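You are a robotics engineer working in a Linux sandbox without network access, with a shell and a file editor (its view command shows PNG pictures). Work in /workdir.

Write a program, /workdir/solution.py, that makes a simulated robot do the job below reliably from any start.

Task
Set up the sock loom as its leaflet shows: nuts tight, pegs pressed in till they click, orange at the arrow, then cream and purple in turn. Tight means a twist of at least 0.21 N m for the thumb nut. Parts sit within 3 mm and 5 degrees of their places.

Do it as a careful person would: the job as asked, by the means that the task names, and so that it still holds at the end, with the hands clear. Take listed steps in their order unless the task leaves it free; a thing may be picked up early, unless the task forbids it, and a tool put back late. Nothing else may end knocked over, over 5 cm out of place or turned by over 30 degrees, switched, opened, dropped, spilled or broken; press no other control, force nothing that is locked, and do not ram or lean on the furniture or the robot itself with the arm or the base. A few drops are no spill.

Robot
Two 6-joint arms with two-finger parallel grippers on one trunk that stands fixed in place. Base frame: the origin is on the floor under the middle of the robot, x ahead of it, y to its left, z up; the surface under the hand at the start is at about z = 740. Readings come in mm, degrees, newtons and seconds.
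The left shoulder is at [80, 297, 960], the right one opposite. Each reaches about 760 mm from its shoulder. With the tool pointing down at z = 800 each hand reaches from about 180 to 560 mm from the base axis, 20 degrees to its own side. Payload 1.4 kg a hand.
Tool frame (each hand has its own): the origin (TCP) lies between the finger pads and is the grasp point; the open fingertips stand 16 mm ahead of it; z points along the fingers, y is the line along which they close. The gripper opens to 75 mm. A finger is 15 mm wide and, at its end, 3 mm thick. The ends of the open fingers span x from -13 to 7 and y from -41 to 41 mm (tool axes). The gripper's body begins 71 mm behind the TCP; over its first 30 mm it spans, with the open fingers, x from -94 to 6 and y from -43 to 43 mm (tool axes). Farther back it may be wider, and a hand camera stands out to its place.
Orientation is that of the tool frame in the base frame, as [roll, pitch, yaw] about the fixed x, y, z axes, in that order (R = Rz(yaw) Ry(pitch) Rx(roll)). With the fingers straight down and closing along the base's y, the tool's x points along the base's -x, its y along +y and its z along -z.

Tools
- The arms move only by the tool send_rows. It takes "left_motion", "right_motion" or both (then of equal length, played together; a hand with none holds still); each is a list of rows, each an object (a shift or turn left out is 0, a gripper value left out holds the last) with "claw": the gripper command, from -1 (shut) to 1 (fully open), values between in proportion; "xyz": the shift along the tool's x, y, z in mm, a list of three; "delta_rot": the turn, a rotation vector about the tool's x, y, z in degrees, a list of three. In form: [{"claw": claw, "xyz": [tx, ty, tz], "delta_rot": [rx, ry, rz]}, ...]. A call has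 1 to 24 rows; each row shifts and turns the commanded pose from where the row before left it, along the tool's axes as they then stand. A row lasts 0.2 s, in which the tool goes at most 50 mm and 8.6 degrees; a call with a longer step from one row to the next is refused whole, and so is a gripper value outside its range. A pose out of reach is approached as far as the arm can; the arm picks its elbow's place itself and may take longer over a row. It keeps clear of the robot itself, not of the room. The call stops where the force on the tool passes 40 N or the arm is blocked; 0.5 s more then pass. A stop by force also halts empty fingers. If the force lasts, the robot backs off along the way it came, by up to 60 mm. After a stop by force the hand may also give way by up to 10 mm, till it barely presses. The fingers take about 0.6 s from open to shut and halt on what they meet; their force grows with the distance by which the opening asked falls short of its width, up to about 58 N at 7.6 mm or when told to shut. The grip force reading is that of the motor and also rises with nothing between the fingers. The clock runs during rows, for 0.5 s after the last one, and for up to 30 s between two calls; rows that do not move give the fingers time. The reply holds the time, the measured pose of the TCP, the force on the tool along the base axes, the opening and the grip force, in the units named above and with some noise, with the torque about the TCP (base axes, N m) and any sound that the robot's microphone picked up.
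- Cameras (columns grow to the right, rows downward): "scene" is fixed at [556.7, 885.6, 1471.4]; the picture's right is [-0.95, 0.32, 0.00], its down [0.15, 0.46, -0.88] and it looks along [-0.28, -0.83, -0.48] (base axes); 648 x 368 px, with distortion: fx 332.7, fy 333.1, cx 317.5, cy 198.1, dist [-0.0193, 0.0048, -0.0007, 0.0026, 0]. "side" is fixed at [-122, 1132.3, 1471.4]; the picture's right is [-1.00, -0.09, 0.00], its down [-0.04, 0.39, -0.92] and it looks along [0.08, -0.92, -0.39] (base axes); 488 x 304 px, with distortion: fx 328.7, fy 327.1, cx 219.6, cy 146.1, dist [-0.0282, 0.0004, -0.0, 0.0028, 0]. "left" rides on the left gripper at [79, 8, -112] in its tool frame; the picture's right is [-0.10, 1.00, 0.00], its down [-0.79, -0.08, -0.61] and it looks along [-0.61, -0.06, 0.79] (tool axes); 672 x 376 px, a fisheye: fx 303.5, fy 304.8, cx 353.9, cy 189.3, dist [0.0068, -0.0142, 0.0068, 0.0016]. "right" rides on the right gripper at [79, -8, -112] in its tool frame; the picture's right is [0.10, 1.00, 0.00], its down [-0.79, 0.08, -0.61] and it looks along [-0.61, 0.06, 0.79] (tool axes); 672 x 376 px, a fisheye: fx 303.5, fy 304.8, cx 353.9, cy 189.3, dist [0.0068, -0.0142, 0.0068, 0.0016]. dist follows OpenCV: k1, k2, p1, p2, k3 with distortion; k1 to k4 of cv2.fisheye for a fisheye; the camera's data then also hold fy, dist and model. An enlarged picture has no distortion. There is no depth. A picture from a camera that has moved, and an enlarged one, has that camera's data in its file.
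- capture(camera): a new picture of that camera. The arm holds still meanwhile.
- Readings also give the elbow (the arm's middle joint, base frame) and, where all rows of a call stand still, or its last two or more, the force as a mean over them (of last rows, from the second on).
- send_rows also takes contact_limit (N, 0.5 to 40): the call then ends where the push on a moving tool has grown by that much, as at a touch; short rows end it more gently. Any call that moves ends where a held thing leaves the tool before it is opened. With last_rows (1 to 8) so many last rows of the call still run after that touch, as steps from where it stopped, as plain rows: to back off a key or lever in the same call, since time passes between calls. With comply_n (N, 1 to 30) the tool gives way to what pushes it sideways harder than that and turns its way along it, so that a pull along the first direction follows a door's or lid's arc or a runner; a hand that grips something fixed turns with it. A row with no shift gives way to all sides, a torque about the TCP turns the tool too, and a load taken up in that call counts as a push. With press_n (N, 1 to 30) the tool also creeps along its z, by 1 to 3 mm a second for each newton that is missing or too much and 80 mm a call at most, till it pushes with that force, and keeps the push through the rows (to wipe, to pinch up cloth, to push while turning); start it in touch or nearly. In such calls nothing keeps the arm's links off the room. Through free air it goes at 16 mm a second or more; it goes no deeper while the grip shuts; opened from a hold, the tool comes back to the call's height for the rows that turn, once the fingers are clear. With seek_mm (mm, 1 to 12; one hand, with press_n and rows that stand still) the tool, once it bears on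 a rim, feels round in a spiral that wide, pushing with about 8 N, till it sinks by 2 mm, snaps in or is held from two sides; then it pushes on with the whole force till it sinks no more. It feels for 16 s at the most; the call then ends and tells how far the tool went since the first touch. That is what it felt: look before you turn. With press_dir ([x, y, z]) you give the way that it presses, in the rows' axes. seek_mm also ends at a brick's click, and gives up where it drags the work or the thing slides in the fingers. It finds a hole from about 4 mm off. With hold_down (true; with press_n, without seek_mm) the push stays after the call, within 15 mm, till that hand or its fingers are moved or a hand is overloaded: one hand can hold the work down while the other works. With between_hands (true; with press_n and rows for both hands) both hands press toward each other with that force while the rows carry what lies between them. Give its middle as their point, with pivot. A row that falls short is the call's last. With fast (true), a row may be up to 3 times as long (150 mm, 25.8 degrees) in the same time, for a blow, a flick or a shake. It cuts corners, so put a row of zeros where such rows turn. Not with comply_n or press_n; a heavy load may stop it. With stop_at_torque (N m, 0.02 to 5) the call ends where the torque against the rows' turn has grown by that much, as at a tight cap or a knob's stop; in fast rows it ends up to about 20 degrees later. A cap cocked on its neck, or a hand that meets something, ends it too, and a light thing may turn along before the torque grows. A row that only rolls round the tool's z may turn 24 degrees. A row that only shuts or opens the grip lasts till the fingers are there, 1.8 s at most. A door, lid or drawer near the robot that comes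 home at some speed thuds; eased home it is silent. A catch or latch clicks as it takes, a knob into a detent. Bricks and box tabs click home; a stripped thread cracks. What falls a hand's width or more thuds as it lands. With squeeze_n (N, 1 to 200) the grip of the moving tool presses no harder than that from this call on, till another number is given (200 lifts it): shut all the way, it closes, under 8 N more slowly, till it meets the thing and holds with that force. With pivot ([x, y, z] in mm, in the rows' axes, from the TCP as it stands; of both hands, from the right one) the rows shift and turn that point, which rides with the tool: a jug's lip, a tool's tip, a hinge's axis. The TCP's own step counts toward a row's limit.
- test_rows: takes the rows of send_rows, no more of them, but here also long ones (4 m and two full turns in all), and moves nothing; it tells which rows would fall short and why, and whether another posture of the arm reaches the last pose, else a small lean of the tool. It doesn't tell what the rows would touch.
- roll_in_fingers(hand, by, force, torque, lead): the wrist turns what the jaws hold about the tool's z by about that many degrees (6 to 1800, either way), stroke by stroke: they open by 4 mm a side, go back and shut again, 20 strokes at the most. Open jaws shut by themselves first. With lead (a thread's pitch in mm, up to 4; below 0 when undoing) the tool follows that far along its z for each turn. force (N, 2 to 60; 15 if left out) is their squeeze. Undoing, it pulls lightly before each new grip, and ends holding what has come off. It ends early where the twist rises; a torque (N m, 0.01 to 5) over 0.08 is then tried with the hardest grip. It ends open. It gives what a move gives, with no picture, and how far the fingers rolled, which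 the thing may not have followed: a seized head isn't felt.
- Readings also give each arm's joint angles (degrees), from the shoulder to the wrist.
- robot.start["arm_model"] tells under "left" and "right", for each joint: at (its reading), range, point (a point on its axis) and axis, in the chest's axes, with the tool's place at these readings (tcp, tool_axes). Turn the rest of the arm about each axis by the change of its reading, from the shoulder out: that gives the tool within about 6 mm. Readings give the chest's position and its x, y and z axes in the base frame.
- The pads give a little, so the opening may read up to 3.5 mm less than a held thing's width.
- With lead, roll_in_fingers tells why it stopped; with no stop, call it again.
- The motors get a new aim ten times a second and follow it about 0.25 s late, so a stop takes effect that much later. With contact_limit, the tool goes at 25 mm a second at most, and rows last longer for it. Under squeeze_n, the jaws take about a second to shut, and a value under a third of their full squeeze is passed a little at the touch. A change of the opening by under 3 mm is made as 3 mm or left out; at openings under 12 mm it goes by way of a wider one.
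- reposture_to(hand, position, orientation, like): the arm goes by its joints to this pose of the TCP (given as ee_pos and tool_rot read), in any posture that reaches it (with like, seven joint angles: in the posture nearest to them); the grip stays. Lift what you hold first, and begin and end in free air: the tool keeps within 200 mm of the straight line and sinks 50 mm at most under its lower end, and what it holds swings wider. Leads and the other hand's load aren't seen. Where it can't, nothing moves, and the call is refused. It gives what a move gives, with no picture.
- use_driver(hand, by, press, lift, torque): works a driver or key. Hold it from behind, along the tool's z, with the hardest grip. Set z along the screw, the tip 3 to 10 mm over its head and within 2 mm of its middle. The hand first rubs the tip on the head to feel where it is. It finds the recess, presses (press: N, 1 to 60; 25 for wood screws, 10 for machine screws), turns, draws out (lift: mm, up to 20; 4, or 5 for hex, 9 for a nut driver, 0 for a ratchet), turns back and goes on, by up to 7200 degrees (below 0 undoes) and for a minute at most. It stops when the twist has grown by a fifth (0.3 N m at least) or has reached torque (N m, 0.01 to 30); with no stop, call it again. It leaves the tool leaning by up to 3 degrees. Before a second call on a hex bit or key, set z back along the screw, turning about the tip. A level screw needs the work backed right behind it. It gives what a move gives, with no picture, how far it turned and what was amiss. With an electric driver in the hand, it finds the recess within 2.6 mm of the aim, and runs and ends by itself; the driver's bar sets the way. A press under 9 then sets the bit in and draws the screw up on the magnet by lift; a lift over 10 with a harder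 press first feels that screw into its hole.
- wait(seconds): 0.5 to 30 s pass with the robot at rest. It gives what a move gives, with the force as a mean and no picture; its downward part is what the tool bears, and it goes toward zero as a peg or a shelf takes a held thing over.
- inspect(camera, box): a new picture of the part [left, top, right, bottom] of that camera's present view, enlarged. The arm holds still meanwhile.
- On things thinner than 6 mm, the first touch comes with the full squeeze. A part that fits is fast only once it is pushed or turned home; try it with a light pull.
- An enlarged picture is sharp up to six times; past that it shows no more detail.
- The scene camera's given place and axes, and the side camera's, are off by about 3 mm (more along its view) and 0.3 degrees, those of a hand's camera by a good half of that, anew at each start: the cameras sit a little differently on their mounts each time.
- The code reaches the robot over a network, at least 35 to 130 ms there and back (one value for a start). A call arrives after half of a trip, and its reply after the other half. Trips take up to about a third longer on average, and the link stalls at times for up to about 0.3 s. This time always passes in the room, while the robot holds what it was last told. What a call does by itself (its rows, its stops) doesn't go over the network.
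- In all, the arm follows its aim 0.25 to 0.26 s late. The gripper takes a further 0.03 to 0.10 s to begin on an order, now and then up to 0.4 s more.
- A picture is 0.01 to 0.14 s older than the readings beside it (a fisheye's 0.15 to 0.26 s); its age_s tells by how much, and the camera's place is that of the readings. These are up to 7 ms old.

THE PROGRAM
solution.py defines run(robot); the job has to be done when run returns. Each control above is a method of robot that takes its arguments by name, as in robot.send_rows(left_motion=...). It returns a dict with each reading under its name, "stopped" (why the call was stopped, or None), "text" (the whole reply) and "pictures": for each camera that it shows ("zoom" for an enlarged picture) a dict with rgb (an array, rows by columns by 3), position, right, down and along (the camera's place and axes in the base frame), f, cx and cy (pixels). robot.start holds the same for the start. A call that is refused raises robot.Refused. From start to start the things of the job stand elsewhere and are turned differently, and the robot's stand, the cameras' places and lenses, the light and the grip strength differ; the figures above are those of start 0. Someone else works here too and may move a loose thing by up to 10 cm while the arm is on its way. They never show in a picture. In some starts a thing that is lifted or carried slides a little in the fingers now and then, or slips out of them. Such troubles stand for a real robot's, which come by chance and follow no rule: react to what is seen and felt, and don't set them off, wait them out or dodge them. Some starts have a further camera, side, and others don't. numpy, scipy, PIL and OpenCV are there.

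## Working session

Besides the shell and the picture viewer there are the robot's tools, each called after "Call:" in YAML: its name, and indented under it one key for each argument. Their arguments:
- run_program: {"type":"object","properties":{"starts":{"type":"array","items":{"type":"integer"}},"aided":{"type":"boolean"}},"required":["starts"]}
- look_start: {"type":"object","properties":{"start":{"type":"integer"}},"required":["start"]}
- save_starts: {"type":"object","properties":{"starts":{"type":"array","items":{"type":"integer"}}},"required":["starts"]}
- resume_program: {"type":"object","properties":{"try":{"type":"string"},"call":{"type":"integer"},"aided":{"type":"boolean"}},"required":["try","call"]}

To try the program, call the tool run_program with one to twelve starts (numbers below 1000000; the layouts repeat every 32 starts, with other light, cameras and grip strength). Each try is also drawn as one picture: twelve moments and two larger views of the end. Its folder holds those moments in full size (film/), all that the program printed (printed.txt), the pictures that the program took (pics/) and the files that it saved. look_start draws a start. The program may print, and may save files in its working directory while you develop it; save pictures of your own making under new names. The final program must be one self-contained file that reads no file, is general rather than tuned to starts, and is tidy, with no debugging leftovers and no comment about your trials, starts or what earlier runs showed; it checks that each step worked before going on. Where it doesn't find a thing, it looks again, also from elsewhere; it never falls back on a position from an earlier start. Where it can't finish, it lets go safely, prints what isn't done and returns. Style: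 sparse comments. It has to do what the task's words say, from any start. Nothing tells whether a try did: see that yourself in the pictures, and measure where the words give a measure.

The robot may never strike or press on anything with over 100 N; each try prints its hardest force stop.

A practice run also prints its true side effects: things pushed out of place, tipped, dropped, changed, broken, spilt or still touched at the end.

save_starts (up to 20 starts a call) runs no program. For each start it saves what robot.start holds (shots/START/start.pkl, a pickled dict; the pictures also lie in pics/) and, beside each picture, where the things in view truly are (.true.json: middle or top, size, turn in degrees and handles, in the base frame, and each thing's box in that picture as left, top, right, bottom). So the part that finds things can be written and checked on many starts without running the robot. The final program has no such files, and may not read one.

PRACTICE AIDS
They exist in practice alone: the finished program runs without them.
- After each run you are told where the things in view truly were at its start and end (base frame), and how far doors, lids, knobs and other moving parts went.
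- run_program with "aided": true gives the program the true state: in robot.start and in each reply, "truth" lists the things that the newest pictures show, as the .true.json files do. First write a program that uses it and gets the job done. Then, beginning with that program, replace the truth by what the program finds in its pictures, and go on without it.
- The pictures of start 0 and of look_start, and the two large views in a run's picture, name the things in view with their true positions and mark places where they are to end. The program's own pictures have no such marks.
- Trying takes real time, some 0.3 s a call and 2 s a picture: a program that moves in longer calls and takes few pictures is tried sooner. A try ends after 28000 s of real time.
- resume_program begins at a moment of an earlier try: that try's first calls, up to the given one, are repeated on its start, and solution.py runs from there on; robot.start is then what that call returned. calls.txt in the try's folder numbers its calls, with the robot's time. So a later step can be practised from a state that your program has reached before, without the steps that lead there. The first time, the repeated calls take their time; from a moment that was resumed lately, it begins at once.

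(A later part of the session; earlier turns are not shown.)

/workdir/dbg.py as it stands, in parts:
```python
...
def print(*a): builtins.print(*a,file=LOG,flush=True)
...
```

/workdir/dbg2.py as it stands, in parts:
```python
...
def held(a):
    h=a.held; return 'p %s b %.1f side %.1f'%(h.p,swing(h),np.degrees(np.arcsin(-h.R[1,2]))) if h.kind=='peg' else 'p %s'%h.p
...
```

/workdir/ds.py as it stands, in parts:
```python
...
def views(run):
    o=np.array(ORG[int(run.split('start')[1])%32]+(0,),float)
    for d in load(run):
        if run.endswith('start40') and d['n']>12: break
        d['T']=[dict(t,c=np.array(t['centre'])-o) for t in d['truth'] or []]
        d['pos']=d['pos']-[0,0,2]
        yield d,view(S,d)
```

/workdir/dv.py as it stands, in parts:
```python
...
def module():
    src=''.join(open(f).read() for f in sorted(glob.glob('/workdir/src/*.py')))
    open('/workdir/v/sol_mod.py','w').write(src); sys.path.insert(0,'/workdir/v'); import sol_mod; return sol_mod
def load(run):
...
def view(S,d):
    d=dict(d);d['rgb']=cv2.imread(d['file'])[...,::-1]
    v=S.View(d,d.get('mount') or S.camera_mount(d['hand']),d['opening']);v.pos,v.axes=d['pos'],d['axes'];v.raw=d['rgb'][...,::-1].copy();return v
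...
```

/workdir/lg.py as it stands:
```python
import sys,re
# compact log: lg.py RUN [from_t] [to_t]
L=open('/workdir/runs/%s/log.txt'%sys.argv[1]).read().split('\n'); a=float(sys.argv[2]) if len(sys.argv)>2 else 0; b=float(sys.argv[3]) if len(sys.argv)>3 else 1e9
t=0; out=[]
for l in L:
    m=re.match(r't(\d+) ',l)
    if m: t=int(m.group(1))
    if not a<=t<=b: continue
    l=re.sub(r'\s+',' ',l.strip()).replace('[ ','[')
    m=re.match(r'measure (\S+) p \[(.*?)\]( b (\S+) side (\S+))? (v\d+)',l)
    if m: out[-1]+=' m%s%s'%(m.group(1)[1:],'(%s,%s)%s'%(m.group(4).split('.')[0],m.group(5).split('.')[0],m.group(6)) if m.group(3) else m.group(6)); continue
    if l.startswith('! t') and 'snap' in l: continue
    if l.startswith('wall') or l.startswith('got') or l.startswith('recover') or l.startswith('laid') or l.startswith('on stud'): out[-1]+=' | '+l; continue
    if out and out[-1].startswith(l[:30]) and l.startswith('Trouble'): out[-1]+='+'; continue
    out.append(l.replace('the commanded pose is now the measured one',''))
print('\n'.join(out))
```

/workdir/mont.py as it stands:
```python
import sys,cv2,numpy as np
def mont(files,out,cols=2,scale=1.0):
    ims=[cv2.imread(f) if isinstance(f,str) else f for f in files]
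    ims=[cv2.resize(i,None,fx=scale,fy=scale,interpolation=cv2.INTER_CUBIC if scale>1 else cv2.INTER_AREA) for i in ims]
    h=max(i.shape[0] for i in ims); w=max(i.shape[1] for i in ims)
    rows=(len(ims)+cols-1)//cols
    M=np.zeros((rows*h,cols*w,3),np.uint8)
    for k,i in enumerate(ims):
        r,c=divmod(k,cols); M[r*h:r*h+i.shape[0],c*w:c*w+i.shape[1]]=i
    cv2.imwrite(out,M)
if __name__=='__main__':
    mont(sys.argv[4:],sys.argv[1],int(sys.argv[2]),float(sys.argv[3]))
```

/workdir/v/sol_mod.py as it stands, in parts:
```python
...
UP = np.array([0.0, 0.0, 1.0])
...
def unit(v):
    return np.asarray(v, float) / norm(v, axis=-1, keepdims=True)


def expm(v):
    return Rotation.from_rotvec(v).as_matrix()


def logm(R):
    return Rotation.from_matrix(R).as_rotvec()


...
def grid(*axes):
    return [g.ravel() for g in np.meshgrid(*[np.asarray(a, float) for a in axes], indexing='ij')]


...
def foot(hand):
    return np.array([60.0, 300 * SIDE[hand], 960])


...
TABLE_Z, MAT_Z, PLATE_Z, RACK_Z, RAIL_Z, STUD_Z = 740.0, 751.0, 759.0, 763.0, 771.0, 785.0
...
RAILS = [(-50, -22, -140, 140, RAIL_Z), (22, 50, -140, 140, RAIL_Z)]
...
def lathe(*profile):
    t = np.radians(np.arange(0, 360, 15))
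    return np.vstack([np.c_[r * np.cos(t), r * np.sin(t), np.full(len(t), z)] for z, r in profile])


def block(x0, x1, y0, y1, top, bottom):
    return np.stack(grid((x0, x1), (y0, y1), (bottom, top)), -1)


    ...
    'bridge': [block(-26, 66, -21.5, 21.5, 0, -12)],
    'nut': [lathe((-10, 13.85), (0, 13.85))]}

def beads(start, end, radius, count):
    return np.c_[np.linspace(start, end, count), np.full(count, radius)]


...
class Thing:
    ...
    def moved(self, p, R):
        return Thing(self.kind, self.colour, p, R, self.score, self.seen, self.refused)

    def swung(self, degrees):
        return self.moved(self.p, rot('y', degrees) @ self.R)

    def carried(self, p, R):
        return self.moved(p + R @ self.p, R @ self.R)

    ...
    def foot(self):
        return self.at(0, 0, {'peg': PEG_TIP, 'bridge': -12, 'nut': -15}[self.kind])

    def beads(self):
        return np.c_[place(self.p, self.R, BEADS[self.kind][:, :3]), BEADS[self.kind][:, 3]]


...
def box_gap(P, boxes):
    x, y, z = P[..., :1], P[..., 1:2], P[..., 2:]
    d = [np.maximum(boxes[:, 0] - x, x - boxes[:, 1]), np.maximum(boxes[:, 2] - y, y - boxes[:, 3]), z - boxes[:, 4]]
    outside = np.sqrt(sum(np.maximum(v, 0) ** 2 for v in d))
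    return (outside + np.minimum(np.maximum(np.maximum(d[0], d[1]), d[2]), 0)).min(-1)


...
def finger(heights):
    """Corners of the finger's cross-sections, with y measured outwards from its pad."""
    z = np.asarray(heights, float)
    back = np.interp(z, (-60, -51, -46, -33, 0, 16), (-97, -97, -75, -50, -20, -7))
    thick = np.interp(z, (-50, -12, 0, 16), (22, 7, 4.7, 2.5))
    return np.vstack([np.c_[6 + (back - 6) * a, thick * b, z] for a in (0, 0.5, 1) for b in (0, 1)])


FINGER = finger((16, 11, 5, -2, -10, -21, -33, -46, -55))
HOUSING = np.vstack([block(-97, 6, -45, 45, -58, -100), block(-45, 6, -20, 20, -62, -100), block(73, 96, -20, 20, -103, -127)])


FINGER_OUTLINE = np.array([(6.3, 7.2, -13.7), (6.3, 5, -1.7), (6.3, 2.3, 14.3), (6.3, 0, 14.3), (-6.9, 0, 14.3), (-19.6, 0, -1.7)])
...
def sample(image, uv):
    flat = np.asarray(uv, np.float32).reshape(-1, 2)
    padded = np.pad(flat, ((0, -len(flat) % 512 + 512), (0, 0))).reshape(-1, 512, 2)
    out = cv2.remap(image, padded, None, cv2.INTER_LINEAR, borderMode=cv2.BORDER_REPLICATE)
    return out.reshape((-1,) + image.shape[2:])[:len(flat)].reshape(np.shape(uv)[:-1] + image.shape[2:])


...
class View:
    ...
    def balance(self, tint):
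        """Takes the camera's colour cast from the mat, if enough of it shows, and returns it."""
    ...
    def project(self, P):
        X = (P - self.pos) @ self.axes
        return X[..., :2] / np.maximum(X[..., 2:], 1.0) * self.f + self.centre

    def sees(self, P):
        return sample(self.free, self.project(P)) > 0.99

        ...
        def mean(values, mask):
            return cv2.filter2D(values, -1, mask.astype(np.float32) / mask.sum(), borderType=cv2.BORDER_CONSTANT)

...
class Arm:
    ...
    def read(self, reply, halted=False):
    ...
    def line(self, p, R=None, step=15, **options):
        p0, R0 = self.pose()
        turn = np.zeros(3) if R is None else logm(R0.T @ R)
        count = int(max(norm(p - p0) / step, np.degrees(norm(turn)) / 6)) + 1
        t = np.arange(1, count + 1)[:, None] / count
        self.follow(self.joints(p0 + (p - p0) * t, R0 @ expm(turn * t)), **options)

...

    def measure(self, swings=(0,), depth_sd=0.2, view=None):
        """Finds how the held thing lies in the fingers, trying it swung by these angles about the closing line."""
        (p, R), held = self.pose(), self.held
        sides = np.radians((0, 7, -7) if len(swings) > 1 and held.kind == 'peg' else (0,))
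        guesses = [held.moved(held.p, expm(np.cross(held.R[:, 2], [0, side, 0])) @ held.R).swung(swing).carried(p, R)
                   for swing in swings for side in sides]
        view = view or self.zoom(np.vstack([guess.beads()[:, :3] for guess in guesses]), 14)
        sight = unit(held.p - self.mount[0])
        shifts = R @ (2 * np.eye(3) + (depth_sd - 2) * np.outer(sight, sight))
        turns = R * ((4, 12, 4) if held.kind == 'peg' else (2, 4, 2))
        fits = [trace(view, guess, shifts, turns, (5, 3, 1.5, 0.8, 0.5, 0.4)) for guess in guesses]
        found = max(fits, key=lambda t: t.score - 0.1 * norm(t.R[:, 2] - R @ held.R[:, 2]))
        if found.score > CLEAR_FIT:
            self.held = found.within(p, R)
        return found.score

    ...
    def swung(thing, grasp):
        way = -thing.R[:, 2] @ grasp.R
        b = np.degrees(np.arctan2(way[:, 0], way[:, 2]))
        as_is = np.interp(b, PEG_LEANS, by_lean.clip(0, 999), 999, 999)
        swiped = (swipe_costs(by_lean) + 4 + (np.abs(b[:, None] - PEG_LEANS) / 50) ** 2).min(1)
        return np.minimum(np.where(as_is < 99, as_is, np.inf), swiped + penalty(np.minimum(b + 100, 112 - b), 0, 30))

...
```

```bash
cd /workdir && ls runs/031_start14 runs/031_start14/* | head -40; sed -n 400,410p runs/031_start14/calls.txt | cut -c1-260; grep -n "comes_free" -A22 old/src_ctx9a/g_job.py | sed -n 1,60p
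```

```text
runs/031_start14/after.pkl
runs/031_start14/calls.txt
runs/031_start14/film.png
runs/031_start14/log.txt
runs/031_start14/printed.txt
runs/031_start14/solution.py
runs/031_start14/views.pkl

runs/031_start14:
after.pkl
calls.txt
film
film.png
log.txt
pics
printed.txt
solution.py
views.pkl

runs/031_start14/film:
00_0s.png
01_39s.png
02_68s.png
03_116s.png
04_168s.png
05_210s.png
06_296s.png
07_366s.png
08_505s.png
09_697s.png
10_774s.png
11_877s.png

runs/031_start14/pics:
000_left.json
000_left.png
000_right.json
000_right.png
000_scene.json
000_scene.png
400 681.4 s send_rows
401 682.5 s send_rows
402 684.7 s send_rows
403 687.5 s send_rows
404 687.6 s inspect
405 689.0 s send_rows
406 690.2 s send_rows
407 691.4 s send_rows
408 692.5 s send_rows
409 693.7 s send_rows
410 695.3 s send_rows
375:            if arm.comes_free():
376-                arm.held.refused += (part(hole),)
377-                self.presses = [other for other in self.presses if other != key]
378-                self.fitters.clear()
379-                return False
380-            arm.line(arm.pose()[0] - 9 * UP, step=2)
381-        peg.refused, peg.fixed = arm.held.refused, 'snap' in arm.heard or hopeless
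382-        if hopeless and 'snap' not in arm.heard:
383-            self.unclicked.append(peg)
384-        if not peg.fixed:
385-            peg.p, peg.score = peg.p + 3 * UP, 0.5
386-        self.things.append(peg)
387-        self.release(25)
388-        return True
389-
390-    def fit_on_stud(self):
391-        arm, kind = self.arm, self.arm.held.kind
392-        self.check_load(2.0)
393-        options = [(stud, p, R, cost) for stud in self.places_for(arm.held) for p, R, cost in seatings(kind, stud)]
394-        turned = np.array([R @ arm.held.R.T for _, _, R, _ in options])
395-        cost = effort(arm, np.array([option[1] for option in options]) - turned @ arm.held.p, turned, self.grasp.opening, (4, 14))
396-        if not np.isfinite(cost.min()):
397-            raise Trouble('the %s cannot be brought to a stud' % kind)
--
486:            if not on_loom or arm.comes_free():
487-                arm.rise(12, step=3)
488-                arm.rise(20)
489-                arm.sync()
490-                return self.lay()
491-            arm.line(arm.pose()[0] - 9 * UP, step=2)
492-        self.release(arm.opening + 10 if arm.opening < 30 else arm.opening)
493-        arm.sync()
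494-        self.search(near)
495-
496-    def attempt(self, action, *arguments):
497-        """Runs one step, and after trouble gets the hand empty and clear again."""
498-        for step in [lambda: action(*arguments)] + [self.recover] * 4:
499-            try:
500-                step()
501-                break
502-            except self.troubles as trouble:
503-                print('Trouble:', trouble)
504-        self.grasp = None if self.arm.held is None else self.grasp
505-        return self.arm.held is None
506-
507-    def get_ready(self):
508-        for arm in self.arms:
```

```bash
cd /workdir && grep -n "def comes_free" -A16 old/src_ctx9a/e_arm.py; cat dv.py; python3 lg.py 031_start1 0 400 | cut -c1-260
```

```text
249:    def comes_free(self):
250-        """Lifts the load a little and tells whether the loom, which lies loose, stayed behind."""
251-        before = self.look()
252-        P = self.tip() * [1, 1, 0] + np.stack(grid(range(-60, 61), range(-60, 61), [RAIL_Z]), -1)
253-        spheres = self.held.carried(*self.pose()).beads()
254-        beside = (norm(before.project(P)[:, None] - before.project(spheres[:, :3]), axis=2).min(1) > 11 * before.scale(self.tip()))
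255-        self.rise(8, step=2)
256-        after = self.picture(WIDE)
257-        p, R = self.pose()
258-        after.pos, after.axes = p + R @ self.mount[0], R @ self.mount[1]
259-        P = P[beside & before.sees(P) & after.sees(P) & (box_gap(P, np.array(RAILS, float)) < 4)]
260-        old, new = (cv2.GaussianBlur(np.hypot(*np.gradient(np.log(view.rgb + 14).mean(2))), (0, 0), 2) for view in (before, after))
261-        stayed, followed = (np.abs(sample(new, view.project(P)) - sample(old, before.project(P))).sum() for view in (after, before))
262-        return stayed <= 1.1 * followed
263-
264-    def locate(self, view):
265-        """Places the view by the kit's holes and corrects the arm's errors with it (iterated Kalman update)."""
import sys,pickle,glob,cv2,numpy as np
from mont import mont
import importlib.util
def module():
    src=''.join(open(f).read() for f in sorted(glob.glob('/workdir/src/*.py')))
    open('/workdir/v/sol_mod.py','w').write(src); sys.path.insert(0,'/workdir/v'); import sol_mod; return sol_mod
def load(run):
    V=[];f=open(f'/workdir/runs/{run}/views.pkl','rb')
    while True:
        try: V.append(pickle.load(f))
        except EOFError: break
    F=sorted(glob.glob(f'/workdir/runs/{run}/pics/*zoom*.png'),key=lambda s:int(s.split('/')[-1].split('_')[0]))
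    W={d['n']:d for d in V}; V=[]
    for n,name in enumerate(F): V.append(dict(W[n] if n in W else V[-1],file=name,n=n))
    try:
        f=open(f'/workdir/runs/{run}/extra.pkl','rb')
        while True:
            n,T=pickle.load(f); V[n].setdefault('extra',[]).extend(T)
    except (EOFError,FileNotFoundError): pass
    try:
        f=open(f'/workdir/runs/{run}/after.pkl','rb')
        while True:
            n,T=pickle.load(f); V[n]['things']=T
    except (EOFError,FileNotFoundError): pass
    for d in V:
        if d.get('held'):
            k,c,p,R,s=d['held'];P,Q=d['tool'];d['things']=d['things']+[(k,c,P+Q@p,Q@R,s)]
    return V
def view(S,d):
    d=dict(d);d['rgb']=cv2.imread(d['file'])[...,::-1]
    v=S.View(d,d.get('mount') or S.camera_mount(d['hand']),d['opening']);v.pos,v.axes=d['pos'],d['axes'];v.raw=d['rgb'][...,::-1].copy();return v
def draw(S,v,im,things,col=(0,255,0)):
    for k,c,p,R,s in things:
        for part in S.SHAPES[k]:
            uv=v.project(S.place(p,R,part))
            if np.abs(uv).max()<3000: cv2.polylines(im,[cv2.convexHull((uv*8).astype(np.int32))],True,col,1,cv2.LINE_AA,3)
if __name__=='__main__':
    S=module();V=load(sys.argv[1]);ims=[]
    for i in sys.argv[4:]:
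        d=V[int(i.rstrip('te'))];v=view(S,d);im=v.raw
        if i.endswith('t'): draw(S,v,im,d['things']+d.get('extra',[]))
        if i.endswith('e'): draw(S,v,im,d.get('extra',[]))
        if d.get('mask'): im[v.free<.5]//=2
        im=im[::-1,::-1].copy();cv2.putText(im,'%s %s'%(i,d['tag']),(10,30),0,1,(0,0,255),2);ims.append(im)
    mont(ims,'/workdir/v/a.png',int(sys.argv[2]),float(sys.argv[3]))
t61 survey {'brown': 1, 'brass': 2, 'orange': 0, 'purple': 0, 'cream': 8, None: 8} v16
t90 survey {'brown': 2, 'brass': 2, 'orange': 1, 'purple': 7, 'cream': 8, None: 0} v22
t90 PICK right brown [-103.4 -190.9 756. ] h-110 e-1 s0.81 yaw 70 lean 11 side 0 open 60 w 43 cost 0.0 d0.0 v22 | got w 42.8 p [5.2 -0.5 5.2] m.97v23 m.98v25
slide -173.0 q2 111 [0. 0.] -> [-1.9 -0.7 -1.8]
slide -173.0 q2 111 [-0.6 -0.7] -> [-1.2 -0.5 -1.6]
slide -173.0 q2 112 [1.3 0.1] -> [-0.8 0.8 -8.9]
rails [759.9] | on stud yaw -89 lean 14 side 5 t170
t170 CARRY left brown [-206.9 153.7 754.1] h-91 e-2 s0.86 yaw 69 lean -12 side -7 open 60 w 43 cost 6.5 d0.0 v26
! t182 left hand out of reach, approached as far as the arm can: row 1 (row 1: the arm would meet the robot's body; short by 6.0 mm and 1.0 degrees)
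Trouble: the pose is out of reach | recover t183 [-213.2 185.3 799.8] w 51.1 v27
t194 CARRY left brown [-208.1 153.4 752.9] h-91 e-1 s0.88 yaw 69 lean -32 side -14 open 60 w 43 cost 9.7 d0.0 v29
Trouble: the fingers did not shut on the bridge | recover t213 [-207.8 155.2 770.7] w 45.6 v30
t228 PICK left brown [-212.9 149.9 755.5] h-108 e-5 s0.84 yaw -108 lean 25 side -1 open 51 w 43 cost 0.8 d0.0 v33 | got w 42.8 p [4. -0.6 10. ] replanned yaw 71 lean -25 side -14 m.84v35 m.84v36 m.94v38
slide 173.0 q2 113 [0. 0.] -> [-1.8 -1.4 -1.4]
slide 173.0 q2 112 [-0.6 -0.7] -> [-2.5 -2.9 -1.2]
slide 173.0 q2 112 [1.3 0.1] -> [-0. 0.8 -11.5]
rails [766.0, 765.2, 765.8, 764.8] | on stud yaw 94 lean -28 side -4 t332
t332 PICK left brass [-147.3 23.5 759.3] h0 e1 s0.96 yaw -120 lean 10 side 1 open 45 w 27 cost 0.0 d0.0 v39 | got w 27.0 p [-1.3 0. 5.1] m.94v40 m.95v42
slide 173.0 q2 85 [0. 0.] -> [-2.7 1.1 3.1]
slide 173.0 q2 84 [-0.6 -0.7] -> [-1.7 -0.7 2.9]
slide 173.0 q2 85 [1.3 0.1] -> [0.2 0.9 2.8] m.94v44
slide 173.0 q2 85 [-1.2 0.9] -> [-4.8 2.7 2.9]
slide 173.0 q2 85 [0.3 -1.8] -> [-3. -1.2 2.6]
slide 173.0 q2 85 [1.1 1.7] -> [-1.8 2.9 2.8] m.93v46
slide 173.0 q2 85 [-2.1 -0.6] -> [-5. 0.2 2.5]
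slide 173.0 q2 84 [2.1 -1.1] -> [2. -0.3 2.3]
slide 173.0 q2 85 [-0.9 2.4] -> [-3.3 3.2 2.2] m.92v48
slide 173.0 q2 85 [-1. -2.5] -> [-3.5 -2.4 2.3]
slide 173.0 q2 85 [2.6 1.2] -> [2. 1.3 2.3]
slide 173.0 q2 85 [-2.8 0.9] -> [-4.3 0.9 2. ] m.91v50
slide 173.0 q2 85 [0. -0.] -> [-2.4 -1. 1.8]
slide 173.0 q2 85 [0.2 0.9] -> [-2.8 2. 2. ]
slide 173.0 q2 85 [-1. -0.7] -> [-3.9 0. 1.9] m.91v52
slide 173.0 q2 85 [1.5 -0.2] -> [0.1 -0.9 1.9]
slide 173.0 q2 85 [-1.2 1.4] -> [-4.5 2.3 1.8]
slide 173.0 q2 85 [-0.1 -2. ] -> [-2.8 -2.5 1.5] m.91v54
slide 173.0 q2 85 [1.6 1.6] -> [-0.4 1.1 1.8]
slide 173.0 q2 85 [-2.4 -0.1] -> [-5.1 0.2 2. ]
slide 173.0 q2 85 [2. -1.6] -> [-1.1 -1.6 1.9] m.92v56
slide 173.0 q2 85 [-0.4 2.7] -> [-1.7 2.8 1.7]
slide 173.0 q2 85 [-1.6 -2.3] -> [-3.7 -3.2 1.5]
slide 173.0 q2 85 [2.9 0.6] -> [1.2 1.2 1.9]
Trouble: the nut does not go onto the stud | recover t692 [1.7 176.2 813. ] w 26.7 v57 | laid yaw -61 lean 11 side -0 [-154.2 108.1 806.3]
```

```bash
cd /workdir && cat > t10.py <<'E'
import dv,pickle,glob,numpy as np,cv2,sys
S=dv.module()
from sol_mod import *
np.set_printoptions(precision=2,suppress=True,linewidth=170)
for run in sorted(glob.glob('runs/026_*')):
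    run=run[5:]
    V=dv.load(run); ns=set()
    f=open(f'runs/{run}/views.pkl','rb')
    while True:
        try: ns.add(pickle.load(f)['n'])
        except EOFError: break
    for d in V:
        if d['n'] in ns: continue
        b=V[d['n']-1]
        if not b.get('held'): continue
        before,after=dv.view(S,b),dv.view(S,d)
        k,c,p,R,s=b['held']; held=Thing(k,c,p,R).carried(*b['tool'])
        P=held.foot()*[1,1,0]+np.stack(grid(range(-45,46),range(-45,46),[RAIL_Z]),-1)
        sp=held.beads()
        off=norm(np.cross(unit(P[:,None]-before.pos),sp[:,:3]-before.pos),axis=2)
        P=P[before.sees(P)&np.all(off>sp[:,3]+5,1)&(box_gap(P,np.array(RAILS,float))<4)]
        old,new=(cv2.GaussianBlur(np.hypot(*np.gradient(np.log(v.rgb+14).mean(2))),(0,0),2) for v in (before,after))
        m=np.array([np.abs(sample(new,before.project(P-z*UP))-sample(old,before.project(P))).mean() for z in range(12)])
        print(run,d['n'],'t%.0f'%b['t'],k,held.foot().round(1),len(P),'d',m.argmin(),m/m.max())
E
python3 t10.py
```

```text
026_start0 155 t1985 peg [-32.8  -0.2 760.9] 2641 d 7 [1.   0.94 0.84 0.71 0.58 0.44 0.28 0.16 0.26 0.42 0.57 0.7 ]
026_start10 171 t2126 peg [-32.6  60.9 759.7] 2465 d 6 [1.   0.93 0.82 0.66 0.48 0.32 0.15 0.23 0.41 0.58 0.74 0.85]
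026_start10 282 t3035 peg [ 33.   59.8 761.4] 2369 d 3 [0.9  0.72 0.45 0.15 0.34 0.64 0.83 0.93 0.97 0.99 1.   1.  ]
026_start12 127 t1913 peg [-33.  -60.1 760.5] 2632 d 7 [1.   0.99 0.97 0.89 0.75 0.6  0.4  0.2  0.31 0.54 0.73 0.86]
026_start12 165 t2301 peg [ 33.8 -60.1 759.5] 2459 d 7 [0.98 1.   0.96 0.84 0.71 0.53 0.3  0.2  0.41 0.61 0.76 0.89]
026_start12 197 t2608 peg [ 34.2 -59.8 759.5] 2461 d 0 [0.06 0.23 0.43 0.63 0.77 0.85 0.9  0.94 0.96 0.97 0.98 1.  ]
026_start12 212 t2694 peg [ 32.7 -59.2 760.4] 2250 d 0 [0.2  0.24 0.45 0.63 0.76 0.88 0.94 0.95 0.97 0.98 0.99 1.  ]
026_start12 215 t2734 peg [ 33.5 -61.3 761.1] 1762 d 0 [0.14 0.2  0.35 0.5  0.64 0.74 0.81 0.86 0.91 0.95 0.98 1.  ]
026_start12 218 t2770 peg [ 33.7 -61.7 761.1] 1752 d 0 [0.07 0.21 0.38 0.52 0.65 0.76 0.84 0.9  0.93 0.96 0.98 1.  ]
026_start12 221 t2804 peg [ 32.8 -62.3 760.8] 1772 d 1 [0.34 0.28 0.34 0.46 0.58 0.7  0.81 0.88 0.93 0.97 0.99 1.  ]
026_start12 224 t2839 peg [ 33.4 -61.3 760.8] 1748 d 0 [0.08 0.22 0.38 0.53 0.65 0.73 0.8  0.87 0.92 0.96 0.98 1.  ]
026_start3 229 t2699 peg [-33.9 -63.2 762. ] 2629 d 1 [0.19 0.14 0.36 0.56 0.7  0.8  0.88 0.93 0.96 0.97 0.99 1.  ]
026_start3 471 t4699 peg [ 31.1  58.1 762.3] 2374 d 5 [0.8  0.73 0.64 0.51 0.33 0.28 0.44 0.64 0.8  0.89 0.95 1.  ]
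026_start3 616 t6286 peg [-34.9 -63.1 759.1] 2585 d 11 [1.   0.96 0.91 0.86 0.8  0.75 0.69 0.64 0.58 0.53 0.47 0.45]
026_start6 32 t200 bridge [ -0.4 172.6 770.2] 611 d 2 [0.33 0.24 0.18 0.22 0.31 0.41 0.51 0.6  0.69 0.77 0.88 1.  ]
026_start6 83 t1176 peg [ 31.9  30.1 755.6] 1929 d 0 [0.1  0.27 0.49 0.65 0.76 0.84 0.9  0.95 0.99 1.   0.99 0.97]
026_start6 90 t1260 peg [ 34.8  29.2 763.5] 2541 d 0 [0.04 0.33 0.58 0.78 0.91 0.97 0.99 1.   0.99 0.98 0.97 0.97]
026_start6 93 t1294 peg [ 34.3  28.7 761.6] 2515 d 0 [0.07 0.27 0.53 0.74 0.86 0.93 0.98 1.   1.   0.99 0.98 0.98]
026_start6 100 t1364 peg [ 31.4  30.2 760.6] 2522 d 0 [0.03 0.22 0.41 0.58 0.71 0.79 0.84 0.86 0.89 0.93 0.97 1.  ]
026_start6 103 t1392 peg [ 32.5  30.7 761.5] 2528 d 0 [0.07 0.25 0.44 0.6  0.7  0.78 0.82 0.85 0.89 0.93 0.97 1.  ]
026_start8 40 t318 bridge [ -3.5 173.4 783.9] 178 d 0 [0.22 0.55 0.79 0.94 1.   0.98 0.91 0.79 0.66 0.57 0.54 0.51]
026_start8 79 t1207 peg [-29.8  88.8 759.6] 2564 d 0 [0.05 0.4  0.7  0.86 0.94 0.96 0.98 1.   1.   1.   0.99 0.99]
026_start8 82 t1241 peg [-30.5  87.9 759.6] 2525 d 0 [0.09 0.37 0.67 0.86 0.9  0.94 0.97 0.99 1.   1.   0.99 0.98]
026_start8 90 t1314 peg [-31.7  89.4 755.9] 1748 d 0 [0.13 0.22 0.37 0.53 0.66 0.76 0.82 0.92 0.98 1.   0.98 0.94]
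026_start8 148 t1805 peg [-31.7 -28.9 762.2] 2648 d 0 [0.04 0.32 0.62 0.82 0.91 0.96 0.96 0.94 0.93 0.95 0.97 1.  ]
026_start9 29 t155 bridge [  0.8 172.2 768.5] 614 d 5 [0.81 0.69 0.58 0.49 0.43 0.39 0.39 0.45 0.55 0.68 0.84 1.  ]
026_start9 48 t302 bridge [  0.4 170.8 776. ] 175 d 0 [0.1  0.36 0.74 0.95 1.   0.88 0.71 0.61 0.57 0.54 0.52 0.48]
026_start9 58 t403 bridge [  2.1 171.3 769.6] 155 d 3 [0.78 0.75 0.39 0.24 0.76 1.   0.95 0.84 0.79 0.78 0.76 0.72]
026_start9 66 t475 bridge [  1.9 171.5 769.8] 153 d 0 [0.18 0.49 0.92 1.   0.91 0.85 0.84 0.82 0.8  0.75 0.72 0.66]
026_start9 111 t821 bridge [ -0.4 173.9 779.3] 536 d 1 [0.11 0.09 0.15 0.23 0.33 0.42 0.52 0.61 0.71 0.81 0.91 1.  ]
```

```bash
cd /workdir && python3 lg.py 026_start12 2540 2900 | cut -c1-240; echo; python3 lg.py 026_start6 1120 1400 | cut -c1-240; echo;  python3 lg.py 026_start8 1150 1330 | cut -c1-240
```

```text
t2669 survey {'brown': 0, 'brass': 0, 'orange': 0, 'purple': 0, 'cream': 2, None: 0} v210
t2669 PICK right cream STAND [32.7 -60.2 787.5] h33 e89 s0.84 yaw 30 lean 11 side 0 open 23 tw 0 cost 0.0 head v210 | got w 13.2 p [-0.6 0.4 8.8] b 9.9 side 0.1
press F 16 depth -10.7 LOOSE ()
comes_free False v212
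t2704 PICK right cream STAND [33. -60. 790.] h-180 e90 s0.50 yaw -75 lean 10 side 0 open 23 tw 0 cost 0.0 head v213 | got w 13.8 p [0.3 0.2 8.5] b 10.1 side -0.1
press F 16 depth -9.8 LOOSE ()
comes_free False v215
t2743 PICK right cream STAND [33. -60. 790.] h-180 e90 s0.50 yaw -75 lean 10 side 0 open 23 tw 0 cost 0.0 head v216 | got w 13.8 p [-0. 0.3 8.5] b 10.6 side 0.2
press F 16 depth -9.9 LOOSE ()
comes_free False v218
t2780 PICK right cream STAND [33. -60. 790.] h-180 e90 s0.50 yaw -75 lean 10 side 0 open 23 tw 0 cost 0.0 head v219 | got w 13.8 p [0.8 -1.3 11.6] b 10.3 side -0.3
press F 16 depth -10.1 LOOSE ()
comes_free False v221
t2813 PICK right cream STAND [33. -60. 790.] h-180 e90 s0.50 yaw -75 lean 10 side 0 open 23 tw 0 cost 0.0 head v222 | got w 13.8 p [-0. -0.2 7.9] b 10.0 side 0.0
press F 16 depth -10.0 LOOSE ()
comes_free False v224
t2848 PICK right cream STAND [33. -60. 790.] h-180 e90 s0.50 yaw -75 lean 10 side 0 open 23 tw 0 cost 0.0 head v225 | got w 13.8 p [0. -0.3 10.3] b 10.2 side -0.6
press F 16 depth -10.2 LOOSE ()
t2875 CARRY right cream [128.8 -267.6 757.8] h83 e-1 s0.86 yaw -7 lean 30 side 1 open 67 tw 0 cost 1.5 v226 | got w 51.0 p [1.4 -19.2 12.4] b 149.4 side 88.6 | laid yaw 40 lean 21 side -1 [-100.7 -83.9 811.8]

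t1204 PICK right purple STAND [33.2 31.1 791.2] h-97 e89 s0.84 yaw -60 lean 11 side -1 open 23 tw 0 cost 0.0 head v87 | got w 13.0 p [1. -2.4 10.4] b 10.9 side -0.8
press F 31 depth -5.5 STUCK ()
t1239 PICK right purple STAND [33. 30. 790.] h-180 e90 s0.50 yaw -15 lean 10 side 0 open 23 tw 0 cost 0.0 head v88 | got w 13.0 p [0.2 -0.3 9. ] b 10.7 side 0.6
press F 16 depth -8.5 LOOSE ()
comes_free False v90
t1269 PICK right purple STAND [33. 30. 790.] h-180 e90 s0.50 yaw -15 lean 10 side 0 open 23 tw 0 cost 0.0 head v91 | got w 13.3 p [-2.6 -1.4 7.7] b 9.8 side -0.3
press F 16 depth -10.4 LOOSE ()
comes_free False v93
t1302 PICK right purple STAND [33. 30. 790.] h-180 e90 s0.50 yaw -15 lean 10 side 0 open 23 tw 0 cost 0.0 head v94
Trouble: the fingers do not get down | recover t1317 [32.3 35.5 816.7] w 23.2 v95
t1332 PICK right purple STAND [34.2 29.8 790.3] h-147 e88 s0.77 yaw 135 lean 10 side 2 open 23 tw 0 cost 0.0 head v98 | got w 13.0 p [0.7 0.3 9.3] b 10.4 side 0.6
press F 16 depth -10.2 LOOSE ()
comes_free False v100
t1372 PICK right purple STAND [33. 30. 790.] h-180 e90 s0.50 yaw 135 lean 10 side 0 open 23 tw 0 cost 0.0 head v101 | got w 13.3 p [-0. -0.5 8.7] b 9.9 side -0.0
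press F 16 depth -9.9 LOOSE ()
comes_free False v103
t1400 PICK right purple STAND [33. 30. 790.] h-180 e90 s0.50 yaw 135 lean 10 side 0 open 23 tw 0 cost 0.0 head v104 | got w 13.0 p [0.3 -0.5 9.1] b 10.0 side 0.1
press F 16 depth -10.8 LOOSE ()

t1186 PICK left orange STAND [-33. 90. 790.] h-180 e90 s0.50 yaw -30 lean 25 side 0 open 23 tw 0 cost 4.6 head v77 | got w 13.3 p [-0.7 -0.1 9.2] b 20.2 side -0.4
press F 16 depth -10.8 LOOSE ()
comes_free False v79
t1216 PICK left orange STAND [-33. 90. 790.] h-180 e90 s0.50 yaw -30 lean 25 side 0 open 23 tw 0 cost 4.5 head v80 | got w 13.3 p [-1.7 0.2 7. ] b 20.3 side -0.2
press F 16 depth -10.8 LOOSE ()
comes_free False v82
t1250 PICK left orange STAND [-33. 90. 790.] h-180 e90 s0.50 yaw -30 lean 25 side 0 open 23 tw 0 cost 4.5 head v83
Trouble: the fingers do not get down | recover t1266 [-40.1 94.6 812.9] w 23.0 v84
t1285 PICK left orange STAND [-31.7 89.2 786.3] h-35 e85 s0.75 yaw -75 lean 24 side 3 open 31 tw 0 cost 4.7 head v88 | got w 13.3 p [0.8 0.3 9.2] b 19.9 side 0.1
press F 16 depth -15.0 LOOSE ()
comes_free False v90
t1323 PICK left orange STAND [-33. 90. 790.] h-180 e90 s0.50 yaw -60 lean 25 side 0 open 23 tw 0 cost 5.3 head v91 | got w 13.3 p [-0.5 -0.3 8.6] b 20.1 side 0.4
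press F 12 depth -12.8 SNAP ()
```

```bash
cd /workdir && python3 lg.py 026_start12 2400 2668 | cut -c1-240 | tail -22; echo; python3 lg.py 026_start6 1000 1203 | cut -c1-240 | tail -12; echo; grep -h "press F" runs/026_*/log.txt | grep SNAP | awk '{print $3}' | sort | uniq -c; for s in 0 3 5 6 8 9 10 12; do echo s$s $(grep "press F" runs/026_start$s/log.txt | awk '{printf "%s%s ", $3, substr($6,1,2)}'); done
```

```text
t2480 CARRY right cream [-149.1 -238. 756.5] h153 e4 s0.86 yaw -27 lean -1 side 0 open 19 tw 0 cost 2.5 v184 | got w 10.5 p [-25.8 -1.3 9.4] b 84.8 side 0.6 | laid yaw 60 lean -5 side 0 [-154.2 76.6 807.9]
t2524 PICK right cream [-150.5 80.7 757.9] h-120 e-1 s0.88 yaw 60 lean -11 side -0 open 27 tw 0 cost 6.7 head v187 | got w 13.2 p [-2.1 1.3 10.5] b 80.2 side -0.8
swipe to 10.0 from 80 | wall [-34.7 122.2 812.9] yaw 90 lean 35 side 0 gain -67 n 15 m.92(2,-3)v189 m.96(2,-3)v191 m.81(1,-3)v192
enter [33. -60.] yaw 0 q2 78 [0. 0.] seen [2.8 -3.4 -1.6] miss m.96(2,-3)v194 m.81(1,-3)v195
enter [33. -60.] yaw 0 q2 79 [-0.8 1.5] seen [1.4 0.1 -4.1] IN
Trouble: stopped in row 3 (right hand): the force on the tool passed its limit at 40 N (the readings are from after the stop);  | recover t2607 [33.5 -61.2 815.8] w 13.2 v196
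comes_free False v197

t1023 PICK left purple [-103.2 392.9 757.9] h81 e-1 s0.84 yaw -99 lean -11 side -0 open 27 tw 0 cost 7.1 head v68 | got w 13.3 p [-2.1 -0.7 11.5] b 79.4 side -0.8
swipe to 15.0 from 79 | wall [-109. 272.1 806.2] yaw -90 lean 35 side 0 gain -64 n 14 m.98(17,-9)v70 m.96(17,-8)v72 m.93(17,-9)v73
enter [33. 90.] yaw -40 q2 82 [0. 0.] seen [1.7 0.1 -3.2] IN
press F 16 depth -10.5 SNAP ()
t1089 PICK left purple [77.2 385.8 757.5] h-14 e-0 s0.80 yaw -14 lean 30 side 0 open 27 tw 0 cost 9.5 head v74 | got w 13.3 p [0.5 1.1 12.3] b -60.1 side 0.3
swipe to 25.0 from -60 | wall [48.5 326.3 809.3] yaw -90 lean -15 side 0 gain 67 n 15 m.98(8,4)v76
swipe to 25.0 from 8 | wall [49.9 347.9 810.8] yaw -90 lean 25 side 0 gain 17 n 5 m.98(22,6)v78 m.91(21,6)v80 m.86(22,6)v81
enter [33. 30.] yaw -45 q2 73 [0. 0.] seen [1.1 0.4 -1.9] IN
Trouble: stopped in row 3 (left hand): the arm was blocked;  | recover t1176 [31.7 31.7 811.7] w 13.0 v82
comes_free False v83

     29 12
     41 16
      3 20
      1 31
s0 16SN 12SN 12SN 12SN 12SN 12SN 16SN 31ST 12SN 12SN 12SN 16LO 16SN 16SN 16SN 16SN 12SN 12SN
s3 16SN 16SN 31SN 20SN 16SN 12SN 16SN 12SN 31ST 16SN 31ST 31ST 16LO 16LO 31ST
s5 16SN 12SN 16SN 12SN 12SN 16SN 16SN
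s6 12SN 16SN 16SN 31ST 16LO 16LO 16LO 16LO 16LO 16SN 16SN
s8 25ST 16LO 16LO 16LO 12SN 12SN 16SN 20SN 16ST 16LO 16SN 31ST 31ST 12SN 16SN
s9
s10 16SN 12SN 12SN 12SN 16SN 12SN 16SN 16SN 12SN 16SN 16LO 16SN 20SN 16SN 16SN 31ST 16LO 16SN
s12 16SN 12SN 16SN 12SN 16SN 16SN 16SN 12SN 16LO 16SN 12SN 16SN 12SN 16LO 16SN 16SN 16LO 16LO 16LO 16LO 16LO 16LO 31ST 16SN
```

```bash
cd /workdir && grep -nE "! t(25[6-9]|26|27|28)[0-9]+ " runs/026_start12/log.txt | cut -c1-200 | head -20; echo; grep -nE "! t(11[5-9]|12|13|14[0-2])[0-9]+ " runs/026_start6/log.txt | cut -c1-200 | head -20; echo; grep -nE "! t(11[0-9]|12|13[0-4])[0-9]+ " runs/026_start8/log.txt | cut -c1-200 | head
```

```text
232:      ! t2607 heard: snap stopped in row 3 (right hand): the force on the tool passed its limit at 40 N (the readings are from after the stop); the commanded pose is now the measured one

80:      ! t1176 heard: snap stopped in row 3 (left hand): the arm was blocked; the commanded pose is now the measured one

76:      ! t1342 heard: snap
```

```bash
cd /workdir && for s in 13 9 3 2; do echo == $s; python3 lg.py 031_start$s | grep -B3 -E "made out|left the tool|lost" | cut -c1-330; done; python3 dv.py 031_start13 3 0.5 41t 42t 50t 41 42 50
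```

```text
== 13
slide 173.0 q2 47 [0. 0.] -> [0.5 -0.3 -13.2]
rails [759.6] | on stud yaw 90 lean 45 side -3 t315
t315 PICK right brass [-158. -26.5 759. ] h-0 e-0 s0.97 yaw -60 lean 20 side 0 open 45 w 27 cost 0.2 d0.0 v40 | got w 27.3 p [-1.8 -0.2 5.9] m.48v41 m.59v42
Trouble: the thumb nut is not to be made out in the fingers | recover t344 [-162. -27.1 797.9] w 26.8 v43 | laid yaw 19 lean 20 side 0 [-105.7 -55.2 815. ]
t396 PICK right brass [-124.3 40.1 758.9] h0 e0 s0.98 yaw 0 lean 20 side -0 open 45 w 27 cost 0.2 d0.0 v45 | got w 27.3 p [-1.6 0.6 5.1] m.94v46 m.94v48
slide -173.0 q2 83 [0. 0.] -> [0.4 -0.8 -8.3] | on stud yaw -3 lean 19 side -0 t441
t441 PICK left brass [-102.8 -56. 759. ] h-0 e0 s0.97 yaw -45 lean 40 side 0 open 45 w 27 cost 1.5 d0.0 v49 | got w 27.1 p [-0.9 0.1 6.4] m.72v50 m.72v51 m.68v53 m.68v54
Trouble: the thumb nut is not to be made out in the fingers | recover t476 [-2.3 179.4 819.8] w 26.7 v55 | laid yaw -105 lean 35 side -1 [-125.7 139.4 808. ]
== 9
t299 CARRY right brown [-203.6 160.6 747.3] h77 e2 s0.71 yaw 76 lean 23 side -11 open 72 w 43 cost 2.4 d0.0 v44
Trouble: the bridge is not where it was | recover t318 [-222.7 129.9 792.5] w 71.5 v45
t341 PICK right brown [-202.6 159. 759.5] h75 e10 s0.72 yaw 72 lean 47 side -17 open 60 w 43 cost 12.4 d0.0 v48 | got w 42.5 p [10.4 0.1 0.9] m.64v49 m.69v50
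Trouble: the bridge is not to be made out in the fingers | recover t372 [-213. 142.2 785.4] w 42.0 v51 | laid yaw -40 lean 35 side -0 [-135.8 -153.7 803.4]
--
slide -173.0 q2 42 [0. 0.] -> [-0.4 -1.3 -14.2]
rails [760.5] | on stud yaw 90 lean 36 side -4 t446
t446 PICK right brass [-157.1 -0.4 759.6] h1 e4 s0.95 yaw -14 lean 41 side -6 open 45 w 27 cost 1.0 d0.0 v57 | got w 27.1 p [-2.2 -0. 6.4] m.48v58 m.55v59
Trouble: the thumb nut is not to be made out in the fingers | recover t473 [-163.4 0.4 797.1] w 26.6 v60 | laid yaw 65 lean 40 side -1 [-124.8 -138.5 806.6]
== 3
t520 PICK right brass [-96.1 43.7 758.9] h-0 e-0 s0.80 yaw -30 lean 35 side -1 open 45 w 27 cost 1.0 d0.0 v58
Trouble: the thumb nut is not where it was | recover t524 [-101. 50.6 803.2] w 45.0 v59
t542 PICK right brass [-91.5 50.9 759.1] h0 e0 s0.86 yaw 90 lean 35 side -0 open 45 w 27 cost 1.0 d0.0 v62 | got w 27.0 p [-2.3 0.1 6.5]
! t569 stopped in row 5 (right hand): the held thing left the tool; 
Trouble: stopped in row 5 (right hand): the held thing left the tool;  | recover t569 [-91.9 44.6 799.4] w 0.3 v63
t590 PICK right brass [-93.4 49.8 759.7] h-1 e7 s0.91 yaw 30 lean 45 side 3 open 45 w 27 cost 1.0 d0.0 v67 | got w 26.7 p [-2.8 -0.1 7. ] m.81v68 m.81v69 m.60v71 m.69v72
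Trouble: the thumb nut is not to be made out in the fingers | recover t622 [-4.2 171.7 824.2] w 26.0 v73 | laid yaw 30 lean 37 side 1 [-126.9 161.6 811.9]
t669 PICK right brass [-126.2 162.1 758.9] h0 e-0 s0.98 yaw 60 lean 35 side 0 open 45 w 27 cost 1.0 d0.0 v75 | got w 26.7 p [-1.7 -0. 7.5] m.67v76 m.65v77
Trouble: the thumb nut is not to be made out in the fingers | recover t693 [-129.1 158. 799.6] w 26.4 v78 | laid yaw -40 lean 35 side 0 [-154. 167.4 807.3]
t738 PICK right brass [-152.2 161.9 759.1] h-0 e0 s0.98 yaw -30 lean 35 side -0 open 45 w 27 cost 1.0 d0.0 v80 | got w 27.3 p [-3.2 1.4 5.6] m.63v81 m.63v82
Trouble: the thumb nut is not to be made out in the fingers | recover t764 [-157.6 164.4 799.6] w 26.7 v83 | laid yaw 130 lean 35 side -1 [-145.6 132. 805.4]
== 2
slide 173.0 q2 81 [-0.6 -0.7] -> [-1.7 -1.1 -1.1]
slide 173.0 q2 81 [1.3 0.1] -> [0.8 -0.5 -9.1] | on stud yaw -27 lean 19 side 1 t430
t430 PICK right brass [-102.5 -42.1 759. ] h-0 e0 s0.97 yaw -75 lean 10 side 0 open 45 w 27 cost 0.0 d0.0 v43 | got w 27.2 p [-0.3 0.2 4.2] m.92v44
! t459 stopped in row 5 (right hand): the held thing left the tool; 
Trouble: stopped in row 5 (right hand): the held thing left the tool;  | recover t460 [-26.3 -118.4 821.5] w 0.0 v45
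```

View /workdir/v/a.png

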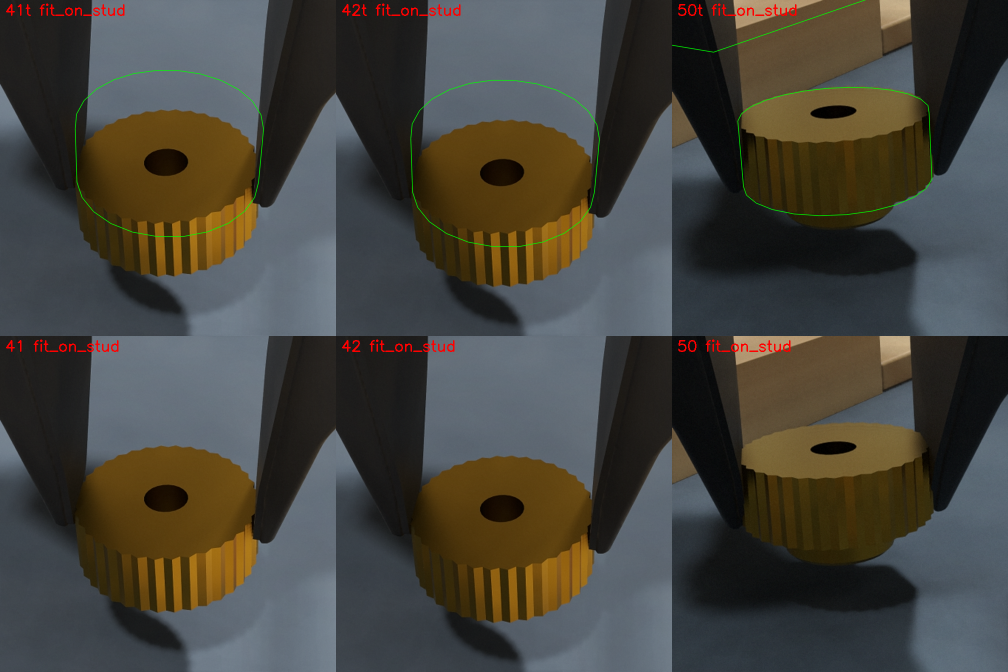

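```bash
cd /workdir && cp -r src old/src_ctx10 && python3 - <<'E'
import re
def sub(f,a,b):
    s=open(f).read(); assert s.count(a)==1,(f,a,s.count(a)); open(f,'w').write(s.replace(a,b))
sub('src/b_world.py',"'nut': [lathe((-10, 13.85), (0, 13.85))]}","'nut': [lathe((-10, 13.85), (0, 13.85)), lathe((-15, 7), (-10, 7))]}")
sub('src/b_world.py',"""FINGER = finger((16, 11, 5, -2, -10, -21, -33, -46, -55))
HOUSING = np.vstack([block(-97, 6, -45, 45, -58, -100), block(-45, 6, -20, 20, -62, -100), block(73, 96, -20, 20, -103, -127)])

""","""FINGER = np.vstack([finger((16, 11, 5, -2, -10, -21, -33, -46, -55)), finger((-16, -27, -40, -48.5))[16:]])
HOUSING = np.vstack([block(-97, 6, -45, 45, -58, -100), block(-45, 6, -20, 20, -62, -100), block(73, 96, -20, 20, -103, -127),
                     np.stack(grid((-97, -80), range(-33, 34, 11), [-62]), -1)])
""")
sub('src/e_arm.py','''    def measure(self, swings=(0,), depth_sd=0.2, view=None):
        """Finds how the held thing lies in the fingers, trying it swung by these angles about the closing line."""
        (p, R), held = self.pose(), self.held
        sides = np.radians((0, 7, -7) if len(swings) > 1 and held.kind == 'peg' else (0,))
        guesses = [held.moved(held.p, expm(np.cross(held.R[:, 2], [0, side, 0])) @ held.R).swung(swing).carried(p, R)
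                   for swing in swings for side in sides]
''','''    def measure(self, swings=(0,), depth_sd=0.2, view=None):
        """Finds how the held thing lies in the fingers, trying it swung by these angles about the closing line."""
        (p, R), held = self.pose(), self.held
        guesses = [held]
        if len(swings) > 1 and held.kind == 'peg':
            guesses += [held.moved(held.p, expm(np.cross(held.R[:, 2], [0, side, 0])) @ held.R) for side in (-0.12, 0.12)]
        elif len(swings) > 1:
            guesses += [held.moved(held.p - drop * R[2] * [1, 0, 1], held.R) for drop in (4, 8)]
        guesses = [guess.swung(swing).carried(p, R) for swing in swings for guess in guesses]
''')
E
cat > t11.py <<'E'
import dv,pickle,glob,numpy as np,cv2,sys,re
S=dv.module()
from sol_mod import *
np.set_printoptions(precision=1,suppress=True,linewidth=170)
class A(Arm):
    def __init__(s,d): s.d=d; s.mount=d['mount']; k,c,p,R,sc=d['held']; s.held=Thing(k,c,p,R)
    def pose(s,q=None): return s.d['tool']
for run in sorted(glob.glob('runs/031_*')):
    run=run[5:]; V=dv.load(run)
    L=open(f'runs/{run}/log.txt').read()
    for m in re.finditer(r'measure (\S+) .*v(\d+)',L):
        d=V[int(m.group(2))]
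        if not d.get('held') or d['held'][0]=='peg' or float(m.group(1))>0.8: continue
        v=dv.view(S,d); v.balance(d['tint']); a=A(d); p0=a.held.p; R0=a.held.R
        s1=a.measure(view=v); a=A(d); s2=a.measure((-14,0,14),2.0,view=v)
        print(run,d['n'],d['held'][0],m.group(1),'%.2f %.2f'%(s1,s2),a.held.p-p0,np.degrees(logm(a.held.R@R0.T)))
E
python3 t11.py
```

```text
031_start13 41 nut 0.48 0.47 0.91 [2.5 0.2 7.3] [ 1.6  0.3 -0.5]
031_start13 42 nut 0.59 0.48 0.92 [2.6 0.1 7.3] [ 1.6  0.5 -0.5]
031_start13 50 nut 0.72 0.92 0.94 [-0.  -0.  -0.3] [ 0.2  0.2 -0.2]
031_start13 51 nut 0.72 0.93 0.93 [-1.1  0.4 -0.2] [ 0.4  4.7 -0.4]
031_start13 53 nut 0.68 0.93 0.94 [-1.3  0.6  0. ] [ 0.5  4.7 -0.5]
031_start13 54 nut 0.68 0.92 0.93 [-1.2  0.5 -0. ] [ 0.6  4.8 -0.6]
031_start14 34 nut 0.70 0.92 0.94 [ 0.5  0.5 -0.8] [ 0.1  0.1 -0.1]
031_start3 71 nut 0.60 0.92 0.90 [-0.6 -0.5 -1.4] [-0.2  5.9  0.2]
031_start3 72 nut 0.69 0.86 0.88 [-1.2 -0.1 -0.2] [-0.6  4.7  0.6]
031_start3 76 nut 0.67 0.92 0.94 [-0.7  0.  -1.5] [-0.   0.2  0.1]
031_start3 77 nut 0.65 0.92 0.95 [-0.7  0.  -1.5] [-0.   0.2  0.1]
031_start3 81 nut 0.63 0.90 0.93 [ 0.3 -1.2 -1. ] [ 0.1  0.2 -0. ]
031_start3 82 nut 0.63 0.90 0.93 [ 0.3 -1.2 -1. ] [0.  0.2 0. ]
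031_start3 86 nut 0.66 0.91 0.94 [ 0.9 -0.1 -1.8] [-0.1  3.   0.1]
031_start3 91 nut 0.73 0.68 0.94 [ 0.5 -0.  -0.6] [ 0.  0. -0.]
031_start4 34 bridge 0.00 0.00 0.53 [0. 0. 0.] [0. 0. 0.]
031_start4 35 bridge 0.00 0.00 0.51 [0. 0. 0.] [0. 0. 0.]
031_start9 49 bridge 0.64 0.63 0.68 [0. 0. 0.] [0. 0. 0.]
031_start9 50 bridge 0.69 0.65 0.69 [0. 0. 0.] [0. 0. 0.]
031_start9 58 nut 0.48 0.91 0.92 [-1.3  0.2 -1.5] [-0.1  0.5  0.1]
031_start9 59 nut 0.55 0.93 0.93 [-1.5  0.  -1.1] [-0.   0.3  0. ]
031_start9 63 nut 0.66 0.90 0.94 [ 0.5  0.4 -2.7] [ 0.2  2.  -0.1]
031_start9 66 nut 0.68 0.92 0.96 [ 0.6  0.  -0.8] [ 0.1  0.5 -0.1]
031_start9 73 nut 0.62 0.91 0.96 [ 1.3  0.1 -2.2] [ 0.1  1.6 -0. ]
```

```bash
cd /workdir && python3 lg.py 031_start4 150 330 | cut -c1-300; python3 dv.py 031_start4 2 0.5 34t 35t 33t 32t; cp v/a.png v/b.png;  python3 dv.py 031_start9 2 0.5 49t 50t 48t 47t
```

```text
t238 PICK right brown [-207.4 -92.4 754.3] h104 e-5 s0.83 yaw 106 lean -32 side -19 open 60 w 43 cost 5.9 d0.0 v33 | got w 42.8 p [2.9 -0.2 8.1] m.00v34 m.00v35
Trouble: the bridge is not to be made out in the fingers | recover t261 [-204.7 -106.1 801. ] w 42.4 v36 | laid yaw -60 lean -25 side -0 [-157.7 173.8 801.7]
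t289 PICK right brown [-147.7 161.4 756.1] h-60 e-0 s0.95 yaw 120 lean 45 side 0 open 51 w 43 cost 3.7 d0.0 v38 | got w 42.4 p [-11.6 0.3 18.5] m.94v39 m.94v41
slide 173.0 q2 60 [0. 0.] -> [-2.6 2. -1. ]
slide 173.0 q2 60 [-0.6 -0.7] -> [-2.4 1.7 -1.1]
slide 173.0 q2 61 [1.3 0.1] -> [0.3 0.4 -13.2]
rails [760.3] | on stud yaw 90 lean 45 side -5 t366
```

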